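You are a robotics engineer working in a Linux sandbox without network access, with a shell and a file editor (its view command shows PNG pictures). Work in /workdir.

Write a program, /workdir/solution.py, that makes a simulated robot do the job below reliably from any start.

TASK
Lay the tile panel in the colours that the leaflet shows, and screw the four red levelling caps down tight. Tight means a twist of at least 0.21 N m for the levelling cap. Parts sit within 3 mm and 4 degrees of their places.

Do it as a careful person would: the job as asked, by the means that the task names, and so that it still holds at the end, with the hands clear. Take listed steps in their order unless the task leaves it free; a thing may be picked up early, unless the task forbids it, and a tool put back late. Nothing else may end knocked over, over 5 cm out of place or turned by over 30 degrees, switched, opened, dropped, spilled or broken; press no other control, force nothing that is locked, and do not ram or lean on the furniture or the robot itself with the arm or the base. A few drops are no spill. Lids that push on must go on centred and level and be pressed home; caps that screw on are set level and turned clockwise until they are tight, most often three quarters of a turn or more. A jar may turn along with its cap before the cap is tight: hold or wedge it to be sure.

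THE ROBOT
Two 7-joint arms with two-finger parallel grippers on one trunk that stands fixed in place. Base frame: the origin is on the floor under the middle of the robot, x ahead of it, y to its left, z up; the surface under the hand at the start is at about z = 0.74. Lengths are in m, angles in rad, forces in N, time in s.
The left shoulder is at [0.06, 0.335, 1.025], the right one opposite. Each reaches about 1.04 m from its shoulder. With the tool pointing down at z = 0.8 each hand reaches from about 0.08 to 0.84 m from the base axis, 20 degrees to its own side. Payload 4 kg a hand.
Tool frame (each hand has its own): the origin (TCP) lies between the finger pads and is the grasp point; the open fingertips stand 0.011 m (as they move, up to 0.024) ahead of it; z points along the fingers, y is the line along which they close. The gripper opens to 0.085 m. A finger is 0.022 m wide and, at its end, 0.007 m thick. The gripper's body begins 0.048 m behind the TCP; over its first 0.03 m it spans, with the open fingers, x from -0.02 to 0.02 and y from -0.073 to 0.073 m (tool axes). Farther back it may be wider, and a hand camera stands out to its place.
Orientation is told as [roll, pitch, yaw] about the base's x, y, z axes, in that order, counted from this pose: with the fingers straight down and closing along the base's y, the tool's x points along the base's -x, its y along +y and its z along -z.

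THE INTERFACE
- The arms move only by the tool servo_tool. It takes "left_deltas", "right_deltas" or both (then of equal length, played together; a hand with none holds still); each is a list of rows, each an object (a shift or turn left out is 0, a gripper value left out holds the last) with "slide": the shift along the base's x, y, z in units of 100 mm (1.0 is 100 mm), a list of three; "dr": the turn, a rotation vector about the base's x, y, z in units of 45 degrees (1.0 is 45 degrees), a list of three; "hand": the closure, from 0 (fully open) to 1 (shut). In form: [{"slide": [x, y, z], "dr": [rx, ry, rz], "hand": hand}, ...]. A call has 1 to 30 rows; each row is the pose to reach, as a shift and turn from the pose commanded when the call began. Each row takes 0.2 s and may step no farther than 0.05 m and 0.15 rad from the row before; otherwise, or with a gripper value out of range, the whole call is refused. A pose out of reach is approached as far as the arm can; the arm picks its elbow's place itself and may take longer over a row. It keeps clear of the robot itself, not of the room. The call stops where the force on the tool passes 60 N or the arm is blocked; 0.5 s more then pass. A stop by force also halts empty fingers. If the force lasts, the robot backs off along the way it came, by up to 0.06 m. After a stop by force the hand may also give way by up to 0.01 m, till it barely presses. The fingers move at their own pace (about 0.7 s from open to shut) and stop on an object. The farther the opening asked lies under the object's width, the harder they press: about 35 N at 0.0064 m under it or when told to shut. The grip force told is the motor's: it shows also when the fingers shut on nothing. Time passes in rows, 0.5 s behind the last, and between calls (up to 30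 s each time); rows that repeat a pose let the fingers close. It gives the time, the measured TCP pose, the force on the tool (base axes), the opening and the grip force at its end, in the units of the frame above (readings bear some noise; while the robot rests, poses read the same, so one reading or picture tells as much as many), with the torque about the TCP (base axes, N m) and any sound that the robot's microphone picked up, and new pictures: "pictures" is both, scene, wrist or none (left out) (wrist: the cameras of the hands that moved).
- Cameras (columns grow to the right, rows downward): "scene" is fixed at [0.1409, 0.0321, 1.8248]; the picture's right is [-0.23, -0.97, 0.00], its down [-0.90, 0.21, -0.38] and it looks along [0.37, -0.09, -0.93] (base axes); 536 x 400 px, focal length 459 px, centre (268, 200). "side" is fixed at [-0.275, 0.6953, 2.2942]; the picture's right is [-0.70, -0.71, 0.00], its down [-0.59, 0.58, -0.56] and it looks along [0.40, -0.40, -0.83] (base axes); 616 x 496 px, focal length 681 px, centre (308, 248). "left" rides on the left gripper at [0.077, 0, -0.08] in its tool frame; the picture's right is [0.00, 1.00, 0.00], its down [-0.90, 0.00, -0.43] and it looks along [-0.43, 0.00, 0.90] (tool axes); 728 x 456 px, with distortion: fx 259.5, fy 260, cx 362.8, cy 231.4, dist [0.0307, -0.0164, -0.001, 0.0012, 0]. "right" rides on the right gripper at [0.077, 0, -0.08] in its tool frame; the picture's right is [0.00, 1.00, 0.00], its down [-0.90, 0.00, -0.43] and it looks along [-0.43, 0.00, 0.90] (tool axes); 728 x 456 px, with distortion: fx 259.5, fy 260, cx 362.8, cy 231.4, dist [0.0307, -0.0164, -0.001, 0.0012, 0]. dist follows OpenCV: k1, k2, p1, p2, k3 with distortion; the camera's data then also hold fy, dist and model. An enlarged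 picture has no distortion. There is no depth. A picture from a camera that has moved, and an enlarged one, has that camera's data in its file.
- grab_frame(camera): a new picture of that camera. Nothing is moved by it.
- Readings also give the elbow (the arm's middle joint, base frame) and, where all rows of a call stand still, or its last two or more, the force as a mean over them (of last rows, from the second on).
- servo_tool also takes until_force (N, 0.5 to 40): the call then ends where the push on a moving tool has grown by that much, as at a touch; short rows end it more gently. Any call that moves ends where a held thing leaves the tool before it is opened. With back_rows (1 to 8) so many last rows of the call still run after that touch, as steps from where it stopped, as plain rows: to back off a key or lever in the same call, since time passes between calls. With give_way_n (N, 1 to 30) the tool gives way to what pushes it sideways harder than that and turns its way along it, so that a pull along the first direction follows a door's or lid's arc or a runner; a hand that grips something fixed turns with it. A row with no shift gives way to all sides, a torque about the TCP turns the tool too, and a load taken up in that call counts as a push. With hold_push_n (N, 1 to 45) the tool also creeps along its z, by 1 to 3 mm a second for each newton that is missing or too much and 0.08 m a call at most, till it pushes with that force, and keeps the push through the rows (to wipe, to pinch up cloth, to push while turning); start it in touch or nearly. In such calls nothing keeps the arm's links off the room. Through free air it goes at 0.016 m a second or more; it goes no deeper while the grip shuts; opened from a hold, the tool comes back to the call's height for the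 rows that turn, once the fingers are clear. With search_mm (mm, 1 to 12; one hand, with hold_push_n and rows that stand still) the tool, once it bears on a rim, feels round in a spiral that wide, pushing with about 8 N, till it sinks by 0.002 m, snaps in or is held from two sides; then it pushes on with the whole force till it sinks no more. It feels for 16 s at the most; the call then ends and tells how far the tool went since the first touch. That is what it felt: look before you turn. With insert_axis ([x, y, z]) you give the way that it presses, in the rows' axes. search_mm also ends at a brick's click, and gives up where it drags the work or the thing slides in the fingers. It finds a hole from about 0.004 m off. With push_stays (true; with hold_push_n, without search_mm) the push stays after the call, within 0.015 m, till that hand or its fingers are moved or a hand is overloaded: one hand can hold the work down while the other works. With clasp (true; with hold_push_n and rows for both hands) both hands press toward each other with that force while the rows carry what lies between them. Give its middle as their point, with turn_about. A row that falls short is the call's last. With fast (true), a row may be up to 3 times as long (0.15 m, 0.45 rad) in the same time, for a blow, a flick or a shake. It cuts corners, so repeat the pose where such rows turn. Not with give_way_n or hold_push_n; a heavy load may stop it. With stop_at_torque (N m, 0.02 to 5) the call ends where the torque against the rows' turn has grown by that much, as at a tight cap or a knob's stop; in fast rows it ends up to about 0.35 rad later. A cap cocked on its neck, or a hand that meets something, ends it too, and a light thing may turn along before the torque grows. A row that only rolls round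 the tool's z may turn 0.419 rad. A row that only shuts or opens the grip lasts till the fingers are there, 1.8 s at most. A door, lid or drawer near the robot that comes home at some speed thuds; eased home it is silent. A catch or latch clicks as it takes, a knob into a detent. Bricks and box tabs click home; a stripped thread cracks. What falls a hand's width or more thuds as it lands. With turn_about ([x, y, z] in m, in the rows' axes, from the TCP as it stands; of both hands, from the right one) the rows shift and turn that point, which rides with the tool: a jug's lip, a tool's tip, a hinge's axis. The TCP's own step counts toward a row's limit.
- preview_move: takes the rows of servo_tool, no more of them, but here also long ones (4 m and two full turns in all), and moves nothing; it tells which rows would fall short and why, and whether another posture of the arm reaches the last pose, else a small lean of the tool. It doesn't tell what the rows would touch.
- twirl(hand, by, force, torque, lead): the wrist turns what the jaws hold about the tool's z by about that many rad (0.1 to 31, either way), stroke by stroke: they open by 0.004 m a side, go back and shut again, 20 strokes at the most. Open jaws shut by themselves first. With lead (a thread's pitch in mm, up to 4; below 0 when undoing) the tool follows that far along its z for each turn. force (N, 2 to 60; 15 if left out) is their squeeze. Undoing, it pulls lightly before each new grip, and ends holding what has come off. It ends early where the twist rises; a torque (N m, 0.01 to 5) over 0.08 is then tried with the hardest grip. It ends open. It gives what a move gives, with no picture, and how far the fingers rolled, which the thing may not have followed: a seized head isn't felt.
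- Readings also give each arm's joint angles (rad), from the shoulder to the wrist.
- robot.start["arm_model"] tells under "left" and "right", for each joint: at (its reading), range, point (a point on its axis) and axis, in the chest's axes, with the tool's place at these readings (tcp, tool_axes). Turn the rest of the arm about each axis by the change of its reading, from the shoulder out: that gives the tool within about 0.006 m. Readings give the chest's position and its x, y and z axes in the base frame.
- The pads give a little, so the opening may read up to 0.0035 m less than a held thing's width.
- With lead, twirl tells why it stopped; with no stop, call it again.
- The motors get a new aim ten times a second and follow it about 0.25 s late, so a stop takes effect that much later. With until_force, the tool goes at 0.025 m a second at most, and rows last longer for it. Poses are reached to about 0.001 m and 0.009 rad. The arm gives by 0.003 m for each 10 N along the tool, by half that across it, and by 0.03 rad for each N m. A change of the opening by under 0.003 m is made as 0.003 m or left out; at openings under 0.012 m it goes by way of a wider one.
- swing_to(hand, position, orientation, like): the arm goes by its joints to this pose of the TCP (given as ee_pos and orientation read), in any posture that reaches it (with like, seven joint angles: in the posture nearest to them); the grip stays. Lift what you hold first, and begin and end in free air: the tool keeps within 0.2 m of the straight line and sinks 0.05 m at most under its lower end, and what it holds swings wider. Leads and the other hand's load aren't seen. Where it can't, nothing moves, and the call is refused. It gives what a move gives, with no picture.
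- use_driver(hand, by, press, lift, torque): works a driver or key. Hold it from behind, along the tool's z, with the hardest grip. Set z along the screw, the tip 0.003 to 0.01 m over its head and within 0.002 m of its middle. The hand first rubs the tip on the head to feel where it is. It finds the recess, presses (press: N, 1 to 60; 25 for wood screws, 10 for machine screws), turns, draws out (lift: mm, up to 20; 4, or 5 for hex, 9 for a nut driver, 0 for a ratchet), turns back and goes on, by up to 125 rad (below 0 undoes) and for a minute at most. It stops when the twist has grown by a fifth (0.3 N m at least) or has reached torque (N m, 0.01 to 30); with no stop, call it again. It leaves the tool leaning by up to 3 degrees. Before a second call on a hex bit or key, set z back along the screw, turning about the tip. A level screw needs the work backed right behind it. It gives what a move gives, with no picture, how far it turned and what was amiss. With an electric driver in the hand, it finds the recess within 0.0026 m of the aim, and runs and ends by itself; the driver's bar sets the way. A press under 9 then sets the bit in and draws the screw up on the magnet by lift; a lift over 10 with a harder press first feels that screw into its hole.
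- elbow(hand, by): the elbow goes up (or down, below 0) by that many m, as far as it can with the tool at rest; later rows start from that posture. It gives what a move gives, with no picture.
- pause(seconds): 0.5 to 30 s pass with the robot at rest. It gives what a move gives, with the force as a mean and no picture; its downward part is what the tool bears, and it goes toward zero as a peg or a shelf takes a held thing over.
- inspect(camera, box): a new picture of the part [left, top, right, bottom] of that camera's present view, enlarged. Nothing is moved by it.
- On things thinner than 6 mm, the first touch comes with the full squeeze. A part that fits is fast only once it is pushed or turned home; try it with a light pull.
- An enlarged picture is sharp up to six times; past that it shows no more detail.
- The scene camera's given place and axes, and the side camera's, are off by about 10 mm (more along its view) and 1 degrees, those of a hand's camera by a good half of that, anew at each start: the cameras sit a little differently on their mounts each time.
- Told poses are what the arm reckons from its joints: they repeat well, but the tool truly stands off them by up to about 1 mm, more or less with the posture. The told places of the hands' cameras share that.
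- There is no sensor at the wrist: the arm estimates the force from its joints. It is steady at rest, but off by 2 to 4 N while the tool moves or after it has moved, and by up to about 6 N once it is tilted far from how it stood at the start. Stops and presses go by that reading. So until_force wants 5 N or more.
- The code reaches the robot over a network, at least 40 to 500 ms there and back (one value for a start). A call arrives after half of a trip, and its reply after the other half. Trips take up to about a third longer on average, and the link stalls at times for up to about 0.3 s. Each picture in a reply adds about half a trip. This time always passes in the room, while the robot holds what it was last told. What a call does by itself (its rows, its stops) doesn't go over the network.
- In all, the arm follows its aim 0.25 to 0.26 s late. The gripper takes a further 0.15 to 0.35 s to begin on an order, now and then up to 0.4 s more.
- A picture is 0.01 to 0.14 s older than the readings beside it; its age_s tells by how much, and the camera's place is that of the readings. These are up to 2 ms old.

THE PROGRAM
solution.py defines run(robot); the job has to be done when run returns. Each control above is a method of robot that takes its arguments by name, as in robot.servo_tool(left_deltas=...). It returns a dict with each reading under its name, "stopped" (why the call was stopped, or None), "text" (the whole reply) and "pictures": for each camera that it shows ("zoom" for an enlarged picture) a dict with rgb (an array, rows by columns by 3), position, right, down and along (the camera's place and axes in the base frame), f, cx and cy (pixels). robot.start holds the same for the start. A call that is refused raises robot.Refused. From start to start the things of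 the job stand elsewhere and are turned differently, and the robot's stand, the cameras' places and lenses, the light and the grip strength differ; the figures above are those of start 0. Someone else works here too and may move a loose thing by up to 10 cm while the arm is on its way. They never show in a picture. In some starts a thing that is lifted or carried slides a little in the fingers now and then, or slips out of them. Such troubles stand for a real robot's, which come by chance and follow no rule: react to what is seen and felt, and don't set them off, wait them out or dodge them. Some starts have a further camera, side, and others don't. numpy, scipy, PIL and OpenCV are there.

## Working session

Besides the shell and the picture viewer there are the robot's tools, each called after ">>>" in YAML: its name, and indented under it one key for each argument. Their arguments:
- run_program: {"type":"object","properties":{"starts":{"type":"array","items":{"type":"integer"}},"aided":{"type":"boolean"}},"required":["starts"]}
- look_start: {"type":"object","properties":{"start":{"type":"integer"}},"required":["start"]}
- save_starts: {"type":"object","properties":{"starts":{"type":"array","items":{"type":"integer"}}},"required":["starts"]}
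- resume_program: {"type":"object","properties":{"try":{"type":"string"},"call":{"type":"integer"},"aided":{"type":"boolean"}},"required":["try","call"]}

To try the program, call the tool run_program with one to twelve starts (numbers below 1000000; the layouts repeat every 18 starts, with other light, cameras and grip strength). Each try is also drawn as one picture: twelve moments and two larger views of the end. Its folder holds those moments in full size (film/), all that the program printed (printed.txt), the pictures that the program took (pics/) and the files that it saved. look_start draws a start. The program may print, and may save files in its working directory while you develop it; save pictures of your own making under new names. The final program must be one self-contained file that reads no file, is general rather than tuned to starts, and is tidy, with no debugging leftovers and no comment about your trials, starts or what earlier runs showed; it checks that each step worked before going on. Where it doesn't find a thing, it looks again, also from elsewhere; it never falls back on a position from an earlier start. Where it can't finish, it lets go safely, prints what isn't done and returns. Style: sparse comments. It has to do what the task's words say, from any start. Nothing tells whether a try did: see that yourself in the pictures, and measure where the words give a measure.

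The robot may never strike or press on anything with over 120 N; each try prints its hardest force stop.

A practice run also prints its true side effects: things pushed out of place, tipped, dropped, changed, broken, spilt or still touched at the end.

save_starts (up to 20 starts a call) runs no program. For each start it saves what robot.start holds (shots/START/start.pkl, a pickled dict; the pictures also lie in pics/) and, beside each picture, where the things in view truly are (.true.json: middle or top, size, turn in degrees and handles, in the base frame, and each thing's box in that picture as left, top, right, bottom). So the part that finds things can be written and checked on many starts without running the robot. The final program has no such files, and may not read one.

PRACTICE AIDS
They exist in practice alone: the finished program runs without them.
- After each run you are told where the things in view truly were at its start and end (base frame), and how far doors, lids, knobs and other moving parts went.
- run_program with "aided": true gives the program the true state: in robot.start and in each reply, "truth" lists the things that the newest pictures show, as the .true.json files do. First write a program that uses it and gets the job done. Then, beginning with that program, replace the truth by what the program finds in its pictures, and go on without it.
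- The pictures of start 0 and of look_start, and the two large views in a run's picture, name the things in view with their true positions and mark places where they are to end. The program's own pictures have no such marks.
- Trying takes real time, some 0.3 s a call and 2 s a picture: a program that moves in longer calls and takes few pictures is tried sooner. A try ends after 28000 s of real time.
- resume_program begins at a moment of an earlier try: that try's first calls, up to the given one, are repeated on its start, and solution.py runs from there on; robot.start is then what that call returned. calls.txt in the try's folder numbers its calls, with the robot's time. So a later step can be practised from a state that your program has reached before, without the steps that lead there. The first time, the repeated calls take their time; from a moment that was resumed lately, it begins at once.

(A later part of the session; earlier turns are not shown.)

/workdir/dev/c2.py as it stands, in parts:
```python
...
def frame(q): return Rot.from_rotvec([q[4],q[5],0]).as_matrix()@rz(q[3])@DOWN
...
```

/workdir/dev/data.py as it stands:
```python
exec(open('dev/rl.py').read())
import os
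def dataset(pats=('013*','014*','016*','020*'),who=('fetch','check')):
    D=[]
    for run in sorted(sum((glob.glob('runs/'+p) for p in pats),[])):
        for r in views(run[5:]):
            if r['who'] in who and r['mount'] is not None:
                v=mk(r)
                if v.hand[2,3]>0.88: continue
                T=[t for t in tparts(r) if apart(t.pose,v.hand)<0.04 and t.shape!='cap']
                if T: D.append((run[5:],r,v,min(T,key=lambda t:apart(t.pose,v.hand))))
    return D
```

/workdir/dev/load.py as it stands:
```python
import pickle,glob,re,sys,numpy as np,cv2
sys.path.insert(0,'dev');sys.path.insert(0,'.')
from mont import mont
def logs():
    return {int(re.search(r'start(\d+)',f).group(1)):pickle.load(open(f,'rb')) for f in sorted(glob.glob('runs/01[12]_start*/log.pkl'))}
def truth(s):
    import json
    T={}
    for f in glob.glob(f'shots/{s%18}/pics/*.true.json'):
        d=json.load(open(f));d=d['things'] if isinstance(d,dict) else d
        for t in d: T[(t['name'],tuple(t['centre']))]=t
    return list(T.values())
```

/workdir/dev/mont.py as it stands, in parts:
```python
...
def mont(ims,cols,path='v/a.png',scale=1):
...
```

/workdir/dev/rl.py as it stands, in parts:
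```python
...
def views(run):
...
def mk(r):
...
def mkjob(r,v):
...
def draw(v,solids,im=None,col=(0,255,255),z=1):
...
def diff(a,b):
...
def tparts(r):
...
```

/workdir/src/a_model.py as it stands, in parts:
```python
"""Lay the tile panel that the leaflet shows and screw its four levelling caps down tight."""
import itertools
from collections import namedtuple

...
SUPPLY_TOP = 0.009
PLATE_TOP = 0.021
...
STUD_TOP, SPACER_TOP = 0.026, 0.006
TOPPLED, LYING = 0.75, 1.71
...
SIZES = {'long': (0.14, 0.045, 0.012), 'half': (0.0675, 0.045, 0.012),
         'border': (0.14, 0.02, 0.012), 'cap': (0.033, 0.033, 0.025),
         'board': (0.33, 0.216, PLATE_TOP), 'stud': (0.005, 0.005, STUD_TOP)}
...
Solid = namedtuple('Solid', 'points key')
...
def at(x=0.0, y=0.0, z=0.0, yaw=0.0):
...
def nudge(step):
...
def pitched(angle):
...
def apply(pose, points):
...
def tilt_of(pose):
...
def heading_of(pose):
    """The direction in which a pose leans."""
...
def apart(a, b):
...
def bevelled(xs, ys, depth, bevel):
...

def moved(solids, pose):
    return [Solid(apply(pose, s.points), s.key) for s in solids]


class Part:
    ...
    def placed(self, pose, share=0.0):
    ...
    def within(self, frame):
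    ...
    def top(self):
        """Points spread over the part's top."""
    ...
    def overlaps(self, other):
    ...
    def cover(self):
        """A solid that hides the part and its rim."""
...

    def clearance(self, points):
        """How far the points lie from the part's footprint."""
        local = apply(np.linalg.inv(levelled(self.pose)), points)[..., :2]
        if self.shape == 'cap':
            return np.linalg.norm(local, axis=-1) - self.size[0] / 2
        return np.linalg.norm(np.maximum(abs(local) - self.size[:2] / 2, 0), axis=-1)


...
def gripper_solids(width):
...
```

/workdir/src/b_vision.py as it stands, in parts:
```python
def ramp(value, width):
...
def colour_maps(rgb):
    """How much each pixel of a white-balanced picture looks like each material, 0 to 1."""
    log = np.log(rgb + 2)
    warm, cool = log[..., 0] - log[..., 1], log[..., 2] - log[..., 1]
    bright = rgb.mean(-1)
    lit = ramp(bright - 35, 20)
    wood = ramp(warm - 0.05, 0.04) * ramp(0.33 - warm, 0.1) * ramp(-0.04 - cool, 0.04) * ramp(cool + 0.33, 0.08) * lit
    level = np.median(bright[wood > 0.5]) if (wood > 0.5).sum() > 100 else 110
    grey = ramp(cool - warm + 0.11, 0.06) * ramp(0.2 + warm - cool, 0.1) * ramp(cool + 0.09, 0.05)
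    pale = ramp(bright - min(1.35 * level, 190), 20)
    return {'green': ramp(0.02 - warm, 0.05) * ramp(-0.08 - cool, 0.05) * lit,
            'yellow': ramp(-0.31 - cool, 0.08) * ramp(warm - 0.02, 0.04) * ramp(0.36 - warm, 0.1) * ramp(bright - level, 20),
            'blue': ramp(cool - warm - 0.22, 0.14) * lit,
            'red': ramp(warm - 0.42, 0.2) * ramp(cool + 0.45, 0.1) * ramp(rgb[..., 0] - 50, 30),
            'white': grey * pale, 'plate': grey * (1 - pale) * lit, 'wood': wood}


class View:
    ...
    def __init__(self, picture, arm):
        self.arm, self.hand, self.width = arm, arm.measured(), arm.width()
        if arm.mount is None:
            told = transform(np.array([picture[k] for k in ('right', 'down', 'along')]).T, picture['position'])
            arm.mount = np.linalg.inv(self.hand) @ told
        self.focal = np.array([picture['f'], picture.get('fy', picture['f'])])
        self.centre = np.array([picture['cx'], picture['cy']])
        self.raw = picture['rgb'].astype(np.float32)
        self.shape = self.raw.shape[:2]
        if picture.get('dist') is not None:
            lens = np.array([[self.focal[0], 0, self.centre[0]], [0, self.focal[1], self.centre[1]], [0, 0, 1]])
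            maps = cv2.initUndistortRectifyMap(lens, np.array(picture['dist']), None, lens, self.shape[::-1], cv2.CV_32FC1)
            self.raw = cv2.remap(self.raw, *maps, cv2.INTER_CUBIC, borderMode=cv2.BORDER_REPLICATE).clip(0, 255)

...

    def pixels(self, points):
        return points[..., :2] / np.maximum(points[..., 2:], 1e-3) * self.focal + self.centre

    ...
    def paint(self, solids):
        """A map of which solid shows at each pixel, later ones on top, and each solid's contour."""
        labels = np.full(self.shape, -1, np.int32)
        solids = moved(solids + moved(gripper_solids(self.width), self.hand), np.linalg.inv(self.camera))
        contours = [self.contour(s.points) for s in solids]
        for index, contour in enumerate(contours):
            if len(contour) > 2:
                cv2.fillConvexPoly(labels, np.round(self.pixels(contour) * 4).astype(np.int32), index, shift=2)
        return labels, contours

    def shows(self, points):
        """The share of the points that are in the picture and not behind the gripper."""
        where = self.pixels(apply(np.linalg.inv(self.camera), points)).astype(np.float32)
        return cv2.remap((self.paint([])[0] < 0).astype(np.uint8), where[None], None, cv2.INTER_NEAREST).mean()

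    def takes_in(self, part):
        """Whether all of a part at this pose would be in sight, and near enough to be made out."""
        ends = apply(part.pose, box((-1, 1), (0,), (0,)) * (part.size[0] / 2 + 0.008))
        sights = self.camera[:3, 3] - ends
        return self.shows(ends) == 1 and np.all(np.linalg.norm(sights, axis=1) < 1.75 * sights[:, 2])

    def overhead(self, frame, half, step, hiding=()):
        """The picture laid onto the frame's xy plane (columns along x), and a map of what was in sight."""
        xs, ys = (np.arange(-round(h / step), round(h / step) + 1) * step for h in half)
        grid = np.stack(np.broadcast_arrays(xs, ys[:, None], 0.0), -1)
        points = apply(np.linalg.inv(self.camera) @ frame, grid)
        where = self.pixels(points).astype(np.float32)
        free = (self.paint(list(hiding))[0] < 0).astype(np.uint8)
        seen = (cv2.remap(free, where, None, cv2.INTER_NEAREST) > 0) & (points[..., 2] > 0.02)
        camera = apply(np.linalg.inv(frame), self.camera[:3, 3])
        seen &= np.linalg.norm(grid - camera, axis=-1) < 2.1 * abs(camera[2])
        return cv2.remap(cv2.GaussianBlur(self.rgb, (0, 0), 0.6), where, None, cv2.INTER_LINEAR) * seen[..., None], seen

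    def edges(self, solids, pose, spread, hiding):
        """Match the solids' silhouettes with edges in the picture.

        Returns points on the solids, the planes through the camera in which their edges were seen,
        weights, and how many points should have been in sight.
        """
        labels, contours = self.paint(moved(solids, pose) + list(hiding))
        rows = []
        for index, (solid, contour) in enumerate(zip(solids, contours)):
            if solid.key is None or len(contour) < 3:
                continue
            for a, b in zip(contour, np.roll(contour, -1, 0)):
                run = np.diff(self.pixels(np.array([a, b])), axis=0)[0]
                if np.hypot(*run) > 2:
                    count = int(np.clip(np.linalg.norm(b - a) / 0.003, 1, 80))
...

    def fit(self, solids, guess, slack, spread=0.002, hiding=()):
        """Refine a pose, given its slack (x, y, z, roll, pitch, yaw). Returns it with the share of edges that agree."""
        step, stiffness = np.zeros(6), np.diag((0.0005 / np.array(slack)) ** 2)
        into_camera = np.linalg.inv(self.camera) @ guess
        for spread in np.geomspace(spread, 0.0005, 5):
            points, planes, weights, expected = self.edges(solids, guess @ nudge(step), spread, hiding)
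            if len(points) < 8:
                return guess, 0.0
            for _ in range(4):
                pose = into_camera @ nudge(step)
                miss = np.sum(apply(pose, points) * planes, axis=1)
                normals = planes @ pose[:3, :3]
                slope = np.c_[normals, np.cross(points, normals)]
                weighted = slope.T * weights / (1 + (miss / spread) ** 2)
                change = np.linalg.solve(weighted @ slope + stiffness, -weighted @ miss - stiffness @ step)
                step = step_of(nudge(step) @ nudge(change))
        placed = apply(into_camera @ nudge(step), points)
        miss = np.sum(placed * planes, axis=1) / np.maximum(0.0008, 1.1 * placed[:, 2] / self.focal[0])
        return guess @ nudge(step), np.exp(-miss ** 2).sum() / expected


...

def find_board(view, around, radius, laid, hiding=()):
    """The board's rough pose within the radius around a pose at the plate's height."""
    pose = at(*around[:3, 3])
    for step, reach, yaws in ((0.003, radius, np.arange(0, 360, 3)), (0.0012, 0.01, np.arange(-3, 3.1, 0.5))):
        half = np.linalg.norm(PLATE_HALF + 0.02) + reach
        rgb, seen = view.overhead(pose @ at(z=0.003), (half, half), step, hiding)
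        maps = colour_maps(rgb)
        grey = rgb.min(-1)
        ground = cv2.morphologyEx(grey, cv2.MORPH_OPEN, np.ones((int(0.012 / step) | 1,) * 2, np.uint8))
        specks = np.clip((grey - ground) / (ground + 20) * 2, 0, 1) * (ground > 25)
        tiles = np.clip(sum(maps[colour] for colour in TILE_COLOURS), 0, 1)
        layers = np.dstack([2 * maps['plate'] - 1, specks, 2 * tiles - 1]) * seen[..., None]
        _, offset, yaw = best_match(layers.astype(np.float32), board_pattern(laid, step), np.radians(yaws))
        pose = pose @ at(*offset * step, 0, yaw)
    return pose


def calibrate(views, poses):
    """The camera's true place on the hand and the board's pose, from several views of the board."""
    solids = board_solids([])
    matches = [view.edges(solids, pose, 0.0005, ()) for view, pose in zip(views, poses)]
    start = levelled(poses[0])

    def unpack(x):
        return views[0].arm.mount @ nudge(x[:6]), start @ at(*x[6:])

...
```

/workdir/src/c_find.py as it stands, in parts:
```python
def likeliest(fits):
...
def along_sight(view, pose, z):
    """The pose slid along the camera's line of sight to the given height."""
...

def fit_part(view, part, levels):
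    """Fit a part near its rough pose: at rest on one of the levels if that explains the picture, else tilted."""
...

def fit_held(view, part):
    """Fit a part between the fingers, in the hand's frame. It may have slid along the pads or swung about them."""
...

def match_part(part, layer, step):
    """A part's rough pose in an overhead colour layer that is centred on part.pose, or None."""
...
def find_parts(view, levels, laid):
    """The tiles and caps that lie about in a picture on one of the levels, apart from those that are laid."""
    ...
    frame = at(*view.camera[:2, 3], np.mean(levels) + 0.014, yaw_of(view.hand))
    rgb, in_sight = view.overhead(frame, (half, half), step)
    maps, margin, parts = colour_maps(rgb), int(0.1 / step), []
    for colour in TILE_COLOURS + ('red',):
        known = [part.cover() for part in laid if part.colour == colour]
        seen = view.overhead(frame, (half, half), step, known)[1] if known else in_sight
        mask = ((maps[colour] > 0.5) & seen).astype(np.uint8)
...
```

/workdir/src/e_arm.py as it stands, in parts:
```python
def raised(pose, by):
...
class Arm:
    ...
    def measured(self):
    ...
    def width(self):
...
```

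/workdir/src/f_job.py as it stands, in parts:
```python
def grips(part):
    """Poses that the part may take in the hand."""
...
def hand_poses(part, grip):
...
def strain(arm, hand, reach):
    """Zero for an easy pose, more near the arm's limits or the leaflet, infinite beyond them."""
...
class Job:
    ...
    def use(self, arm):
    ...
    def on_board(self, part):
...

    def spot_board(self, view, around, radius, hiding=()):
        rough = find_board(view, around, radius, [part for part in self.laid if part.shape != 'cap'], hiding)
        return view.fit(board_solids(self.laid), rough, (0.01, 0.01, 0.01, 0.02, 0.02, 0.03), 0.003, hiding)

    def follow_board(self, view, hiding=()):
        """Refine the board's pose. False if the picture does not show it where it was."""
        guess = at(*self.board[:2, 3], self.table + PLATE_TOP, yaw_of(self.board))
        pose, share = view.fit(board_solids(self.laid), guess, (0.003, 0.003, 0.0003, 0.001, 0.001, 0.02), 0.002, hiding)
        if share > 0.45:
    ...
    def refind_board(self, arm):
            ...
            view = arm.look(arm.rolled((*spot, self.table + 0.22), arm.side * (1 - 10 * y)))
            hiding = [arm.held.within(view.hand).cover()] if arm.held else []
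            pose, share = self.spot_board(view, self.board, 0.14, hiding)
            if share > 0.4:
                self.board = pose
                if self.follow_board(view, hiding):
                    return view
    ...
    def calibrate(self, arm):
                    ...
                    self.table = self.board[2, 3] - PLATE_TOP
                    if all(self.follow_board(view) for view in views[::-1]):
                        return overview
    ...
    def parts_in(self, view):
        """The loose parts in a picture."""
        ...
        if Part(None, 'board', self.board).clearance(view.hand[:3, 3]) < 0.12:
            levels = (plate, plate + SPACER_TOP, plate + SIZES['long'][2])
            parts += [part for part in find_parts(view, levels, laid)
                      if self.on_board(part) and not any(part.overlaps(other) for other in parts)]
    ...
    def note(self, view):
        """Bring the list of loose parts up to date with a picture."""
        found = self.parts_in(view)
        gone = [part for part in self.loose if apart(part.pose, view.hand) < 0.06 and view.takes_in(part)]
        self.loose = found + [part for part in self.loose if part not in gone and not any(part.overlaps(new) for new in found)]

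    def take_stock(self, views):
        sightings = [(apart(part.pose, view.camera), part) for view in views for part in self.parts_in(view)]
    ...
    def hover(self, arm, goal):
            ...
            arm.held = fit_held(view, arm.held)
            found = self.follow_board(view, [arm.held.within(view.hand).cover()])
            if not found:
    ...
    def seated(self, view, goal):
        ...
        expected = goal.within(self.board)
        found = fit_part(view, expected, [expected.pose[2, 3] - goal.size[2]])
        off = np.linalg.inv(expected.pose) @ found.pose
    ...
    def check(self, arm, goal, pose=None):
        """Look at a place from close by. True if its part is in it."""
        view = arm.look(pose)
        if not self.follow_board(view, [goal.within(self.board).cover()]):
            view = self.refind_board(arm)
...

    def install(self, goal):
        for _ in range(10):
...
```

View /workdir/v/a.png

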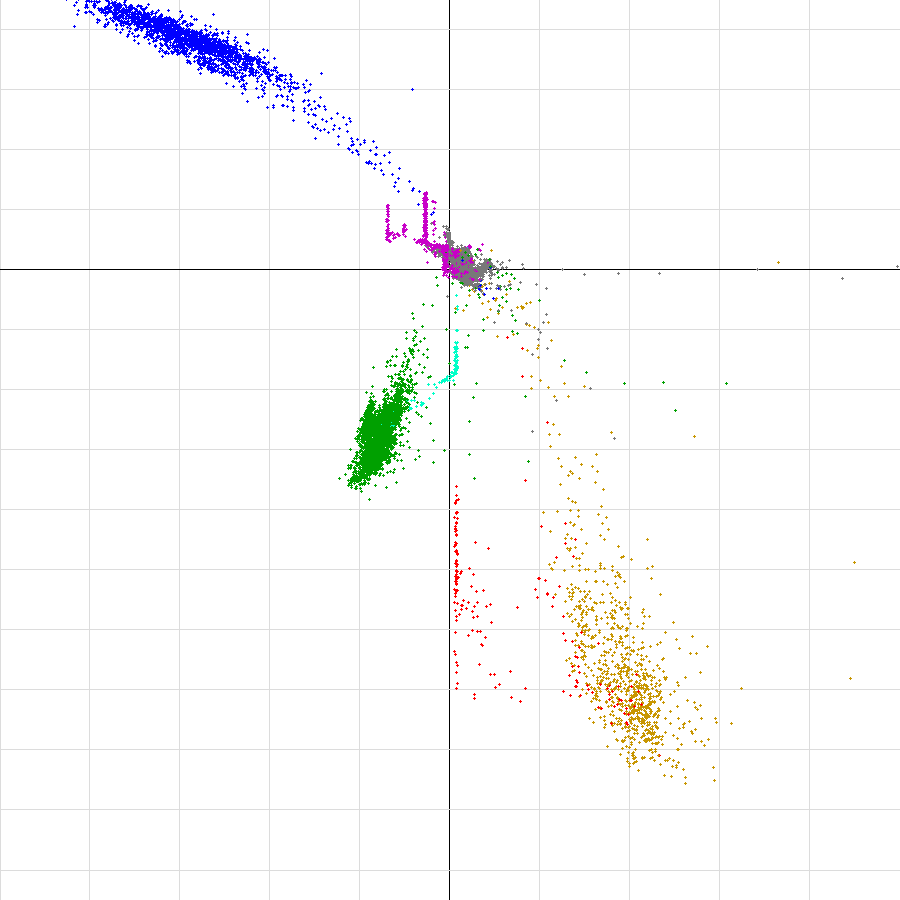

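```bash
cd /workdir; cp -r src src_020; python3 - <<'E'
import re
def sub(f,a,b):
    s=open(f).read();assert s.count(a)==1,(f,a,s.count(a));open(f,'w').write(s.replace(a,b))
sub('src/a_model.py','''    def clearance(self, points):''','''    def flanks(self):
        """A tile with its glazed sides, which merge with the top where the light falls on them."""
        return [Solid(bevelled(*np.outer(self.size[:2] / 2, (-1, 1)), 0.006, 0.0012), self.colour)]

    def clearance(self, points):''')
sub('src/b_vision.py','''    return {'green': ramp(0.02 - warm, 0.05) * ramp(-0.08 - cool, 0.05) * lit,
            'yellow': ramp(-0.31 - cool, 0.08) * ramp(warm - 0.02, 0.04) * ramp(0.36 - warm, 0.1) * ramp(bright - level, 20),''',
'''    ochre = ramp(warm - 0.55 * cool - 0.165, 0.04)
    return {'green': ramp(0.02 - warm, 0.05) * ramp(-0.08 - cool, 0.05) * (1 - ochre) * lit,
            'yellow': ramp(-0.31 - cool, 0.08) * ochre * ramp(0.36 - warm, 0.1) * ramp(bright - level, 20),''')
sub('src/b_vision.py','''        return cv2.remap(cv2.GaussianBlur(self.rgb, (0, 0), 0.6), where, None, cv2.INTER_LINEAR) * seen[..., None], seen''',
'''        rgb = cv2.GaussianBlur(np.minimum(self.rgb, 255 / self.arm.cast.max()), (0, 0), 0.6)
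        return cv2.remap(rgb, where, None, cv2.INTER_LINEAR) * seen[..., None], seen''')
sub('src/b_vision.py','''    def shows(self, points):
        """The share of the points that are in the picture and not behind the gripper."""
        where = self.pixels(apply(np.linalg.inv(self.camera), points)).astype(np.float32)
        return cv2.remap((self.paint([])[0] < 0).astype(np.uint8), where[None], None, cv2.INTER_NEAREST).mean()
''','''    def share(self, mask, points):
        """The share of the points that fall on a mask of the picture."""
        where = self.pixels(apply(np.linalg.inv(self.camera), points)).astype(np.float32)
        return cv2.remap(mask.astype(np.uint8), where[None], None, cv2.INTER_NEAREST).mean()

    def washes_out(self, part):
        return self.share(self.raw[..., 1] > 248, part.top()) > 0.3
''')
sub('src/b_vision.py','return self.shows(ends) == 1 and','return self.share(self.paint([])[0] < 0, ends) == 1 and')
s=open('src/c_find.py').read()
a=s.index('def fit_part');b=s.index('def fit_held')
s=s[:a]+'''def refined(view, part, solids, slack, spreads, penalty=0.0):
    pose = part.pose
    for spread in spreads:
        pose, share = view.fit(solids, pose, slack, spread)
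    return part.placed(pose, share - penalty)


def fit_tile(view, tile, levels):
    """Fit a tile near its rough pose: flat on one of the levels, unless the picture shows one edge propped up."""
    models = (tile.solids(), tile.flanks())
    starts = [tile.placed(along_sight(view, tile.pose, level + tile.size[2])) for level in levels]
    flat = likeliest(refined(view, start, solids, (0.01, 0.01, 1e-4, 5e-4, 5e-4, 0.1), [0.004]) for start in starts for solids in models)
    if flat.share > 0.85:
        return flat
    free = likeliest(refined(view, flat, solids, (0.01, 0.01, 0.005, 0.2, 0.2, 0.1), [0.004, 0.0015], 0.12) for solids in models)
    return likeliest([flat, free]) if abs(free.pose[2, :2]) @ tile.size[:2] > 0.004 else flat


def fit_cap(view, cap, levels):
    """Fit a cap near its rough pose: upright on one of the levels, else leaning or on its side."""
    up = at(z=cap.size[2] / 2)

    def fitted(middle, slack, spreads, penalty=0.0):
        start = cap.placed(middle @ up)
        return refined(view, start, start.solids(), slack, spreads, penalty)

    middles = [along_sight(view, cap.pose @ np.linalg.inv(up), level + up[2, 3]) for level in levels]
    best = likeliest(fitted(middle, (0.01, 0.01, 1e-4, 5e-4, 5e-4, 1e-4), [0.004]) for middle in middles)
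    if best.share > 0.72:
        return best
    middle = best.pose @ np.linalg.inv(up)
    starts = [middle] + [middle @ at(yaw=k * np.pi / 3) @ pitched(0.5) for k in range(6)]
    starts += [middles[0] @ at(yaw=k * np.pi / 4) @ pitched(LYING) for k in range(8)]
    best = likeliest([best] + [fitted(start, (0.01, 0.01, 0.005, 0.2, 0.2, 1e-4), [0.004, 0.0015], 0.12) for start in starts])
    if tilt_of(best.pose) > TOPPLED:
        middle = at(*apply(best.pose, -up[:3, 3]), heading_of(best.pose)) @ pitched(LYING)
        slack = (2e-4, 0.01, 0.01, 0.2, 0.01, 1e-4)
        best = likeliest([best] + [fitted(along_sight(view, middle, level + 0.014), slack, [0.003]) for level in levels])
        best.pose = at(*best.pose[:3, 3], heading_of(best.pose)) @ pitched(tilt_of(best.pose))
    return best


def fit_part(view, part, levels):
    return (fit_cap if part.shape == 'cap' else fit_tile)(view, part, levels)


def fit_held(view, part):
    """Fit a part between the fingers, in the hand's frame. It may have slid along the pads or swung about them."""
    solids = part.solids() if part.shape == 'cap' else part.flanks() + part.solids()
    start = part.within(view.hand)
    fits = [refined(view, start.placed(start.pose @ at(x)), solids, (0.01, 0.001, 1e-4, 1e-4, 5e-4, 0.002), [0.0015])
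            for x in (0, -0.003, 0.003, -0.006, 0.006)]
    if likeliest(fits).share < 0.65:
        fits += [refined(view, start.placed(start.pose @ nudge([x, 0, z, 0, pitch, 0])), solids,
                         (0.01, 0.0005, 0.003, 1e-4, 0.1, 0.002), [0.004, 0.0015], 0.2)
                 for x, z, pitch in itertools.product((0, -0.012, 0.012), (0, -0.004), (0, -0.15, 0.15))]
    return likeliest(fits).within(np.linalg.inv(view.hand))


'''+s[s.index('def match_part'):]
open('src/c_find.py','w').write(s)
sub('src/f_job.py','''        found = self.parts_in(view)
''','''        found = self.parts_in(view)
        for new, old in itertools.product(found, self.loose):
            if new.shape == old.shape and new.overlaps(old) and view.washes_out(new):
                new.colour = old.colour
''')
E
cat > dev/w4.py <<'E'
exec(open('dev/data.py').read())
D=dataset();print(len(D))
E=[]
for run,r,v,t in D:
    j=mkjob(r,v)
    if r['who']=='check':
        j.follow_board(v,[t.cover()]);lv=[j.table+PLATE_TOP]
    else: lv=(j.table+PLATE_TOP,j.table+PLATE_TOP+0.006,j.table+PLATE_TOP+0.012) if j.on_board(t) else (j.table,j.table+SUPPLY_TOP)
    f=fit_part(v,t,lv);d=diff(t.pose,f.pose);tl=np.degrees(tilt_of(f.pose))
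    E.append((*d[:3],tl-t.tilt,f.share,t.tilt))
    if abs(d[:3]).max()>1.8 or abs(tl-t.tilt)>1.5 or f.share<0.7 or t.tilt>0: print(run,r['i'],r['who'],t,'true tilt',t.tilt,'fit %.1f'%tl,d[:3],'q%.2f'%f.share)
E=np.array(E);print(np.sqrt((E[E[:,5]==0]**2).mean(0)).round(2),np.percentile(E[:,4],[0,5,25,50]).round(2))
E
python3 dev/w4.py
```

```text
251
013_start0 15 fetch green long tile true tilt 0 fit 0.0 [ 0.1  0.5 -8.8] q0.00
013_start0 19 fetch white long tile true tilt 0 fit 0.0 [ 0.   0.4 -8.8] q0.00
013_start0 23 fetch white half tile true tilt 0 fit 0.0 [-1.   0.6 -8.8] q0.00
013_start0 33 fetch yellow long tile true tilt 0 fit 0.0 [ 1.3 -0.5 -8.8] q0.00
013_start0 37 fetch green half tile true tilt 0 fit 0.0 [-0.3 -0.1 -8.8] q0.00
013_start0 41 fetch white long tile true tilt 0 fit 0.0 [-0.1  0.3 -8.8] q0.00
013_start0 45 fetch green long tile true tilt 0 fit 0.0 [ 0.5 -0.1 -8.8] q0.00
013_start0 50 fetch blue border tile true tilt 0 fit 0.0 [ 0.5  0.1 -8.8] q0.00
013_start0 53 fetch blue border tile true tilt 0 fit 0.0 [-0.8  0.5 -8.8] q0.00
013_start0 57 fetch blue border tile true tilt 8 fit 0.0 [ -0.4   0.1 -18.8] q0.00
013_start3 15 fetch green long tile true tilt 0 fit 0.0 [-0.2  0.  -8.7] q0.00
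013_start3 19 fetch white long tile true tilt 0 fit 0.0 [-0.   0.2 -8.7] q0.00
013_start3 23 fetch white half tile true tilt 0 fit 0.0 [-0.1  0.5 -8.7] q0.00
013_start3 25 fetch white half tile true tilt 10 fit 0.0 [-0.4  0.2 -5.7] q0.00
013_start3 35 fetch yellow long tile true tilt 0 fit 0.0 [-0.2  0.4 -8.7] q0.00
013_start3 39 fetch green half tile true tilt 0 fit 0.0 [-0.1  0.4 -8.7] q0.00
013_start3 43 fetch white long tile true tilt 0 fit 0.0 [-0.2  0.1 -8.7] q0.00
013_start3 47 fetch green long tile true tilt 0 fit 0.0 [ 0.   0.2 -8.7] q0.00
013_start3 51 fetch blue border tile true tilt 0 fit 0.0 [-0.   0.3 -8.7] q0.00
013_start3 53 fetch blue border tile true tilt 0 fit 0.0 [ 0.  -0.   0.3] q0.00
013_start3 57 fetch blue border tile true tilt 0 fit 0.0 [-0.2  0.7 -8.7] q0.00
013_start3 59 fetch blue border tile true tilt 0 fit 0.0 [0.  0.  0.3] q0.00
016_start222 48 fetch white long tile true tilt 21 fit 20.5 [ 1.5  0.7 -0.8] q0.87
016_start223 28 fetch white long tile true tilt 21 fit 20.3 [-1.9 -0.  -0.8] q0.86
016_start228 46 fetch green long tile true tilt 3 fit 2.4 [-0.4 -0.2  0.5] q0.85
020_start218 45 fetch white half tile true tilt 0 fit 0.0 [-3.2 -0.2  6.6] q0.78
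020_start224 39 fetch green half tile true tilt 21 fit 19.3 [ 2.1 -1.2  1.6] q0.83
020_start224 40 fetch green half tile true tilt 21 fit 18.4 [-1.4 -1.7  0.2] q0.78
020_start225 27 fetch white half tile true tilt 12 fit 13.3 [-1.9 -0.5  1.9] q0.87
020_start225 50 check blue border tile true tilt 0 fit 0.0 [2.1 0.1 0.3] q0.90
020_start225 59 check yellow long tile true tilt 0 fit 2.0 [-1.6  1.3 -0.6] q0.73
020_start225 67 check green long tile true tilt 0 fit 0.0 [ 1.  -1.3  0.3] q0.68
[0.69 0.49 2.47 0.13 0.9  0.  ] [0.   0.   0.87 0.95]
```

```bash
cd /workdir; python3 - <<'E'
def sub(f,a,b):
    s=open(f).read();assert s.count(a)==1,(f,a,s.count(a));open(f,'w').write(s.replace(a,b))
sub('src/c_find.py','''[0.004, 0.0015], 0.12) for solids in models)
    return likeliest([flat, free]) if abs(free.pose[2, :2]) @ tile.size[:2] > 0.004 else flat''','''[0.004, 0.0015]) for solids in models)
    free.share -= 0.12 if abs(free.pose[2, :2]) @ tile.size[:2] > 0.004 else 0.3
    return likeliest([flat, free])''')
sub('src/f_job.py','''            levels = (plate, plate + SPACER_TOP, plate + SIZES['long'][2])
            parts += [part for part in find_parts(view, levels, laid)''','''            parts += [part for part in find_parts(view, (plate, plate + SIZES['long'][2]), laid)''')
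E
sed -i "s/('013\*','014\*'/('014*'/" dev/data.py; sed -i 's/j.table+PLATE_TOP+0.006,//' dev/w4.py; python3 dev/w4.py
cat > dev/w5.py <<'E'
exec(open('dev/rl.py').read());from mont import mont
ims=[]
for run,i in (('020_start225',50),('020_start225',59),('020_start225',67)):
    V=views(run);r=V[i];v=mk(r)
    T=sorted([t for t in tparts(r) if t.shape!='cap'],key=lambda t:apart(t.pose,v.hand))[0]
    z=2
    im=cv2.resize(v.raw,None,fx=z,fy=z,interpolation=cv2.INTER_CUBIC).clip(0,255).astype('u1')
    f=fit_part(v,T,[r['table']+PLATE_TOP])
    im2=draw(v,moved(T.solids(),T.pose),im.copy(),(0,0,255),z);im2=draw(v,moved(T.solids(),f.pose),im2,(255,0,0),z)
    c=v.pixels(apply(np.linalg.inv(v.camera),T.pose[:3,3]))*z
    x,y=int(c[0]),int(np.clip(c[1]-40,300,912-300))
    ims+= [im[y-300:y+300,x-300:x+300],im2[y-300:y+300,x-300:x+300]]
mont(ims[0::2]+ims[1::2],3)
E
python3 dev/w5.py
```

```text
229
016_start222 48 fetch white long tile true tilt 21 fit 20.5 [ 1.5  0.7 -0.8] q0.87
016_start223 28 fetch white long tile true tilt 21 fit 20.3 [-1.9 -0.  -0.8] q0.86
016_start228 46 fetch green long tile true tilt 3 fit 2.4 [-0.4 -0.2  0.5] q0.85
020_start224 39 fetch green half tile true tilt 21 fit 19.3 [ 2.1 -1.2  1.6] q0.83
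020_start224 40 fetch green half tile true tilt 21 fit 18.4 [-1.4 -1.7  0.2] q0.78
020_start225 27 fetch white half tile true tilt 12 fit 13.3 [-1.9 -0.5  1.9] q0.87
020_start225 50 check blue border tile true tilt 0 fit 0.0 [2.1 0.1 0.3] q0.90
020_start225 59 check yellow long tile true tilt 0 fit 2.0 [-1.6  1.3 -0.6] q0.73
020_start225 67 check green long tile true tilt 0 fit 0.0 [ 1.  -1.3  0.3] q0.68
[0.68 0.5  0.53 0.13 0.93 0.  ] [0.68 0.8  0.91 0.96]
```

View /workdir/v/a.png

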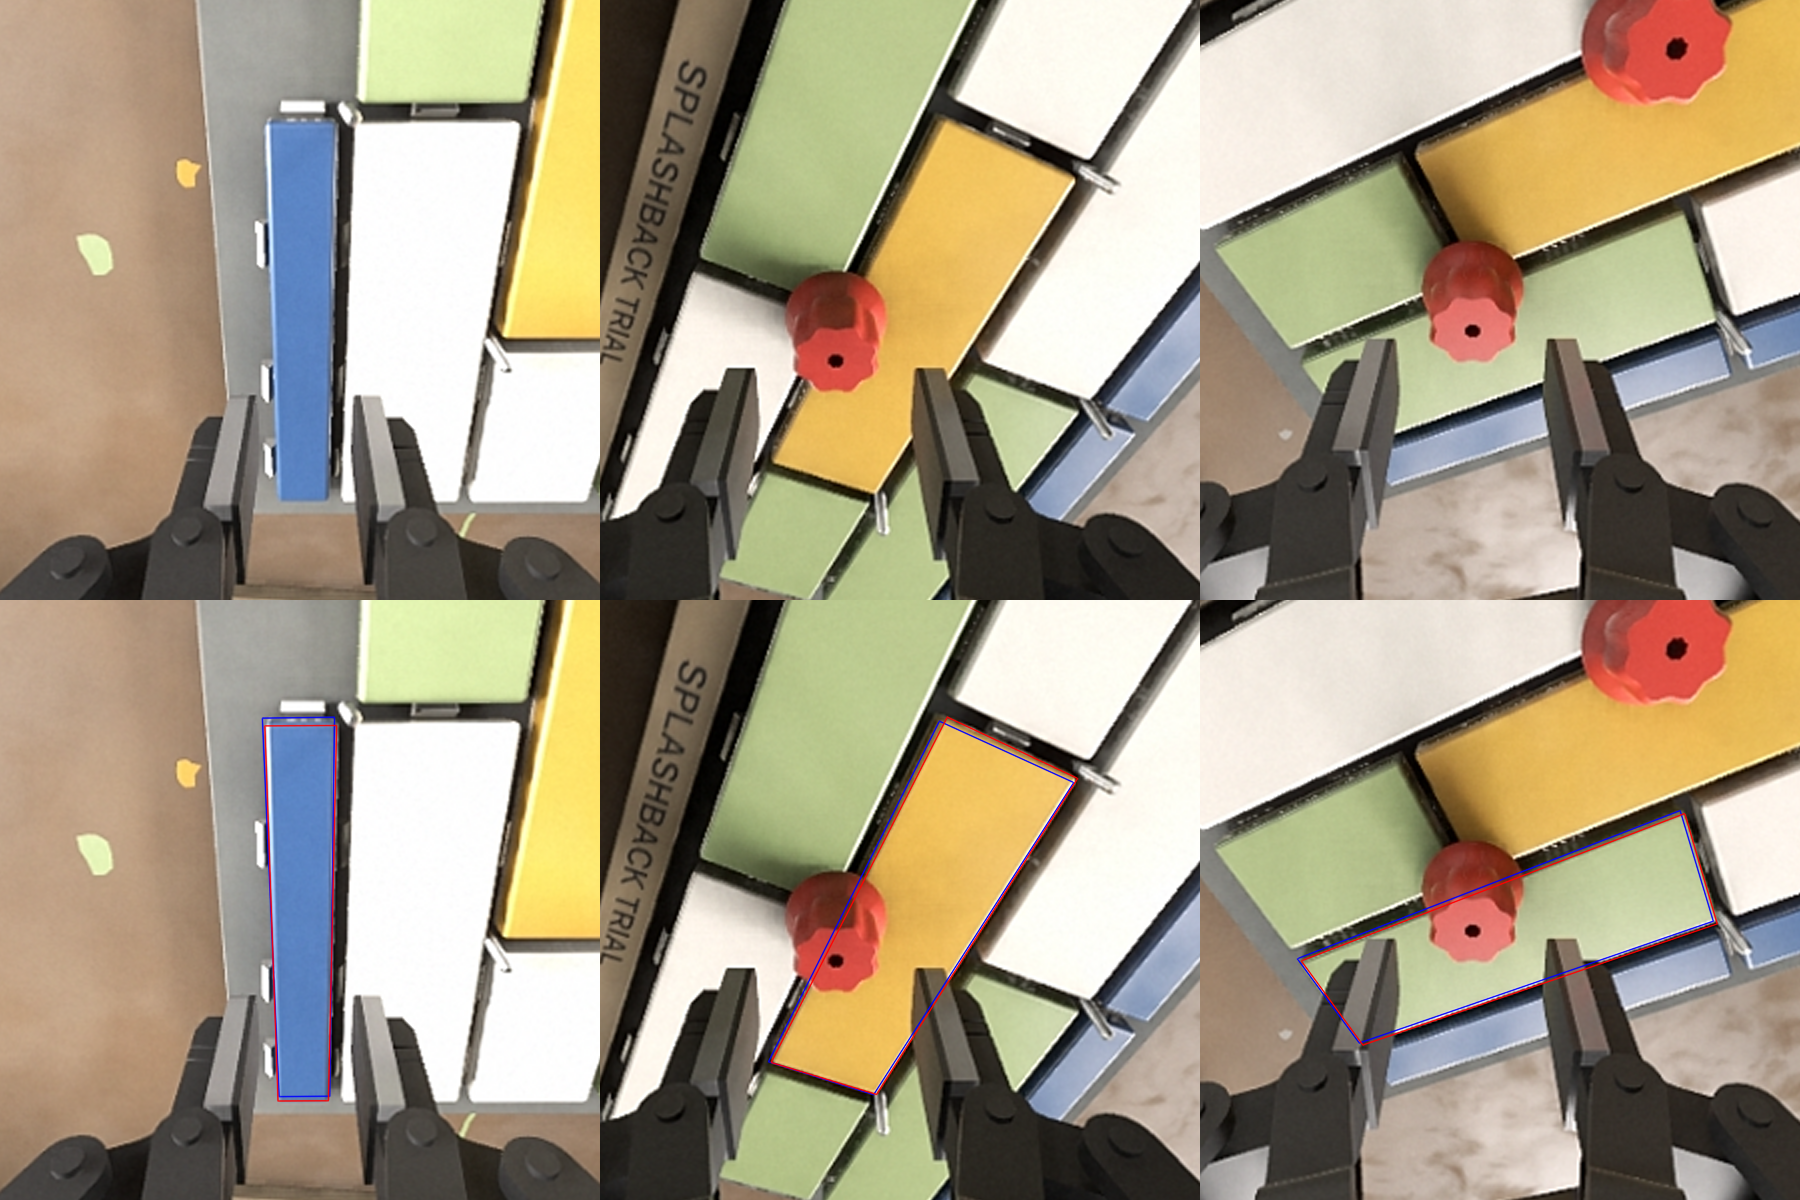

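```bash
cd /workdir; python3 - <<'E'
def sub(f,a,b,n=1):
    s=open(f).read();assert s.count(a)==n,(f,a,s.count(a));open(f,'w').write(s.replace(a,b))
sub('src/a_model.py','import itertools\n','import copy\nimport itertools\n')
f='src/b_vision.py'
sub(f,'''        self.arm, self.hand, self.width = arm, arm.measured(), arm.width()
''','''        self.arm, self.hand = arm, arm.measured()
        self.hiding = moved(gripper_solids(arm.width()), self.hand)
''')
sub(f,'''    def pixels(self, points):''','''    def behind(self, parts):
        """The same picture without what these parts cover."""
        view = copy.copy(self)
        view.hiding = self.hiding + [part.cover() for part in parts]
        return view

    def pixels(self, points):''')
sub(f,'solids + moved(gripper_solids(self.width), self.hand)','solids + self.hiding')
sub(f,'def overhead(self, frame, half, step, hiding=()):','def overhead(self, frame, half, step):')
sub(f,'self.paint(list(hiding))','self.paint([])')
sub(f,'def edges(self, solids, pose, spread, hiding):','def edges(self, solids, pose, spread):')
sub(f,'moved(solids, pose) + list(hiding)','moved(solids, pose)')
sub(f,'spread=0.002, hiding=()):','spread):')
sub(f,'nudge(step), spread, hiding)','nudge(step), spread)')
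sub(f,'radius, laid, hiding=()):','radius, laid):')
sub(f,'(half, half), step, hiding)','(half, half), step)')
sub(f,'pose, 0.0005, ())','pose, 0.0005)')
f='src/c_find.py'
sub(f,'''        known = [part.cover() for part in laid if part.colour == colour]
        seen = view.overhead(frame, (half, half), step, known)[1] if known else in_sight''','''        known = [part for part in laid if part.colour == colour]
        seen = view.behind(known).overhead(frame, (half, half), step)[1] if known else in_sight''')
f='src/f_job.py'
sub(f,'radius, hiding=()):','radius):')
sub(f,"!= 'cap'], hiding)","!= 'cap'])")
sub(f,'0.003, hiding)','0.003)')
sub(f,'def follow_board(self, view, hiding=()):','def follow_board(self, view):')
sub(f,'0.002, hiding)','0.002)')
sub(f,'''            hiding = [arm.held.within(view.hand).cover()] if arm.held else []
            pose, share = self.spot_board(view, self.board, 0.14, hiding)''','''            view = view.behind([arm.held.within(view.hand)] if arm.held else [])
            pose, share = self.spot_board(view, self.board, 0.14)''')
sub(f,'self.follow_board(view, hiding)','self.follow_board(view)')
sub(f,'self.follow_board(view, [arm.held.within(view.hand).cover()])','self.follow_board(view.behind([arm.held.within(view.hand)]))')
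sub(f,'self.follow_board(view, [goal.within(self.board).cover()])','self.follow_board(view.behind([goal.within(self.board)]))')
sub(f,'''        found = fit_part(view, expected, [expected.pose[2, 3] - goal.size[2]])''','''        caps = [part.within(self.board) for part in self.laid if part.shape == 'cap' != goal.shape]
        found = fit_part(view.behind(caps), expected, [expected.pose[2, 3] - goal.size[2]])''')
sub(f,'''    def install(self, goal):''','''    def recheck(self, arm, goal):
        """Look at a place twice more, from other sides. True if its part is in it."""
        hands = [raised(hand, 0.07) for hand in hand_poses(goal.within(self.board), grips(goal)[0])]
        options = sorted(itertools.product(self.arms, hands), key=lambda pair: strain(*pair, 0.78) + 2 * (pair[0] is not arm))
        for arm, hand in options[:2]:
            self.use(arm)
            if self.check(arm, goal, hand):
                return True
        return False

    def install(self, goal):''')
E
grep -n "" src/f_job.py | sed -n '385,420p'; sed -n 136,175p runs/020_start224/trace.txt | cut -c1-200
```

```text
385:        for _ in range(3):
386:            stopped = arm.call('twirl', hand=arm.name, by=12, force=15, torque=TORQUE, lead=PITCH * 1000)
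387:            arm.aim = arm.measured()
388:            if stopped:
389:                break
390:        arm.lift(self.carry_height(arm))
391:        return 'twist' in (stopped or '')
392:
393:    def seated(self, view, goal):
394:        """Whether the picture shows the part in its place."""
395:        expected = goal.within(self.board)
396:        caps = [part.within(self.board) for part in self.laid if part.shape == 'cap' != goal.shape]
397:        found = fit_part(view.behind(caps), expected, [expected.pose[2, 3] - goal.size[2]])
398:        off = np.linalg.inv(expected.pose) @ found.pose
399:        turned = 0 if goal.shape == 'cap' else abs(yaw_of(off))
400:        return found.share > 0.45 and np.linalg.norm(off[:3, 3]) < 0.0025 and max(turned, tilt_of(off)) < 0.05
401:
402:    def check(self, arm, goal, pose=None):
403:        """Look at a place from close by. True if its part is in it."""
404:        view = arm.look(pose)
405:        if not self.follow_board(view.behind([goal.within(self.board)])):
406:            view = self.refind_board(arm)
407:        return self.seated(view, goal)
408:
409:    def recheck(self, arm, goal):
410:        """Look at a place twice more, from other sides. True if its part is in it."""
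411:        hands = [raised(hand, 0.07) for hand in hand_poses(goal.within(self.board), grips(goal)[0])]
412:        options = sorted(itertools.product(self.arms, hands), key=lambda pair: strain(*pair, 0.78) + 2 * (pair[0] is not arm))
413:        for arm, hand in options[:2]:
414:            self.use(arm)
415:            if self.check(arm, goal, hand):
416:                return True
417:        return False
418:
419:    def install(self, goal):
420:        for _ in range(10):
 280.6   sees g h 0.408 -0.153 0.768 t17 q0.74
 280.6 pick right green half tile [0.4079 -0.1533 0.7684 y-0.769 t0.292] grip [  0.   -0.  -16.8] open 0.059 stretch 0.359
 288.5   lower ends 0.4 mm above
 291.9  view 41 pick right [0.4076 -0.1587 0.8404 y-0.769 t0.293] q7 1.17 res [-0.1 -0.5  0.6] call 135
 291.9   held [ -0.3   0.  -17.3   0.   -0.3   0. ] -> [  3.    0.3 -17.3   0.   -0.3  -0. ] 0.57
 291.9   picked True w 0.0452
 296.1  view 42 hover right [0.3681 -0.0244 0.8287 y0.201 t0.003] q7 1.65 res [0.1 0.4 0. ] call 137
 296.1   held [  3.    0.3 -17.3   0.   -0.3  -0. ] -> [  5.1   0.2 -22.2  -0.   10.1  -0.4] 0.58
 296.1   board True 0.85 [ 1.1  0.3 -0.1 -0.1  0.1 -3.3]
 304.4    call servo_tool right touch  F [-1. -2.  2.] w 0.0452
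 304.4   lower ends 1.5 mm above
 306.9  view 43 check right [0.3644 -0.0255 0.8368 y0.200 t0.012] q7 1.63 res [-0.1 -0.1  0.2] call 142
 306.9   board True 0.87 [-0.   0.1  0.1  0.  -0.1  0.1]
 306.9   seated green half tile False [ 2.3 -0.  -0.4  7.2 99.5 -4.1] 0.76
 308.9  view 44 install right [0.3641 -0.0256 0.9408 y0.201 t0.004] q7 1.77 res [-0.3 -0.1  0.2] call 144
 308.9   sees g h 0.369 -0.024 0.773 t7 q0.80
 312.6  view 45 fetch right [0.3685 -0.0243 0.8598 y0.201 t0.003] q7 1.68 res [-0.2  0.1 -0.6] call 146
 312.6   sees g h 0.369 -0.024 0.774 t0 q0.92
 312.6 pick right green half tile [0.3695 -0.0242 0.7735 y0.200 t0.000] grip [  0.   -0.  -16.8] open 0.059 stretch 0.445
 319.6   lower ends 1.1 mm above
 324.1   picked False w 0.0592
 331.5  view 46 fetch left [0.3687 -0.0246 0.8597 y-2.945 t0.003] q7 -0.78 res [-0.6 -0.3 -0.6] call 155
 331.5   sees g h 0.371 -0.023 0.774 t0 q0.91
 331.5 pick left green half tile [0.3710 -0.0233 0.7735 y-2.938 t0.000] grip [  0.    0.  -16.8] open 0.059 stretch 0.480
 338.7   lower ends 1.5 mm above
 343.4   picked False w 0.0597
 350.6  view 47 fetch right [0.3709 -0.0232 0.8607 y0.201 t0.006] q7 1.71 res [-0.1  0.1  0.1] call 164
 350.6   sees g h 0.368 -0.024 0.773 t6 q0.79
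 350.6 pick right green half tile [0.3679 -0.0242 0.7732 y0.195 t0.103] grip [ 10.   -0.  -16.8] open 0.059 stretch 0.412
 358.5    call servo_tool right touch  F [ 1. -1.  2.] w 0.0592
 360.1    call servo_tool right touch  F [ 1. -2.  1.] w 0.0592
 360.1   lower ends 3.4 mm above
 361.4   picked False w 0.0592
 368.6  view 48 fetch left [0.3680 -0.0252 0.8597 y-2.948 t0.006] q7 -0.78 res [ 0.1 -0.7 -0.6] call 172
 368.6   sees g h 0.371 -0.024 0.774 t0 q0.93
 368.6 pick left green half tile [0.3714 -0.0236 0.7735 y-2.939 t0.000] grip [-10.    0.  -16.8] open 0.059 stretch 0.476
 376.1   lower ends 1.5 mm above
 381.1   picked False w 0.0597
 388.3  view 49 fetch right [0.3710 -0.0230 0.8599 y0.202 t0.007] q7 1.70 res [-0.3  0.4 -0.5] call 181
 388.3   sees g h 0.368 -0.024 0.773 t5 q0.76
```

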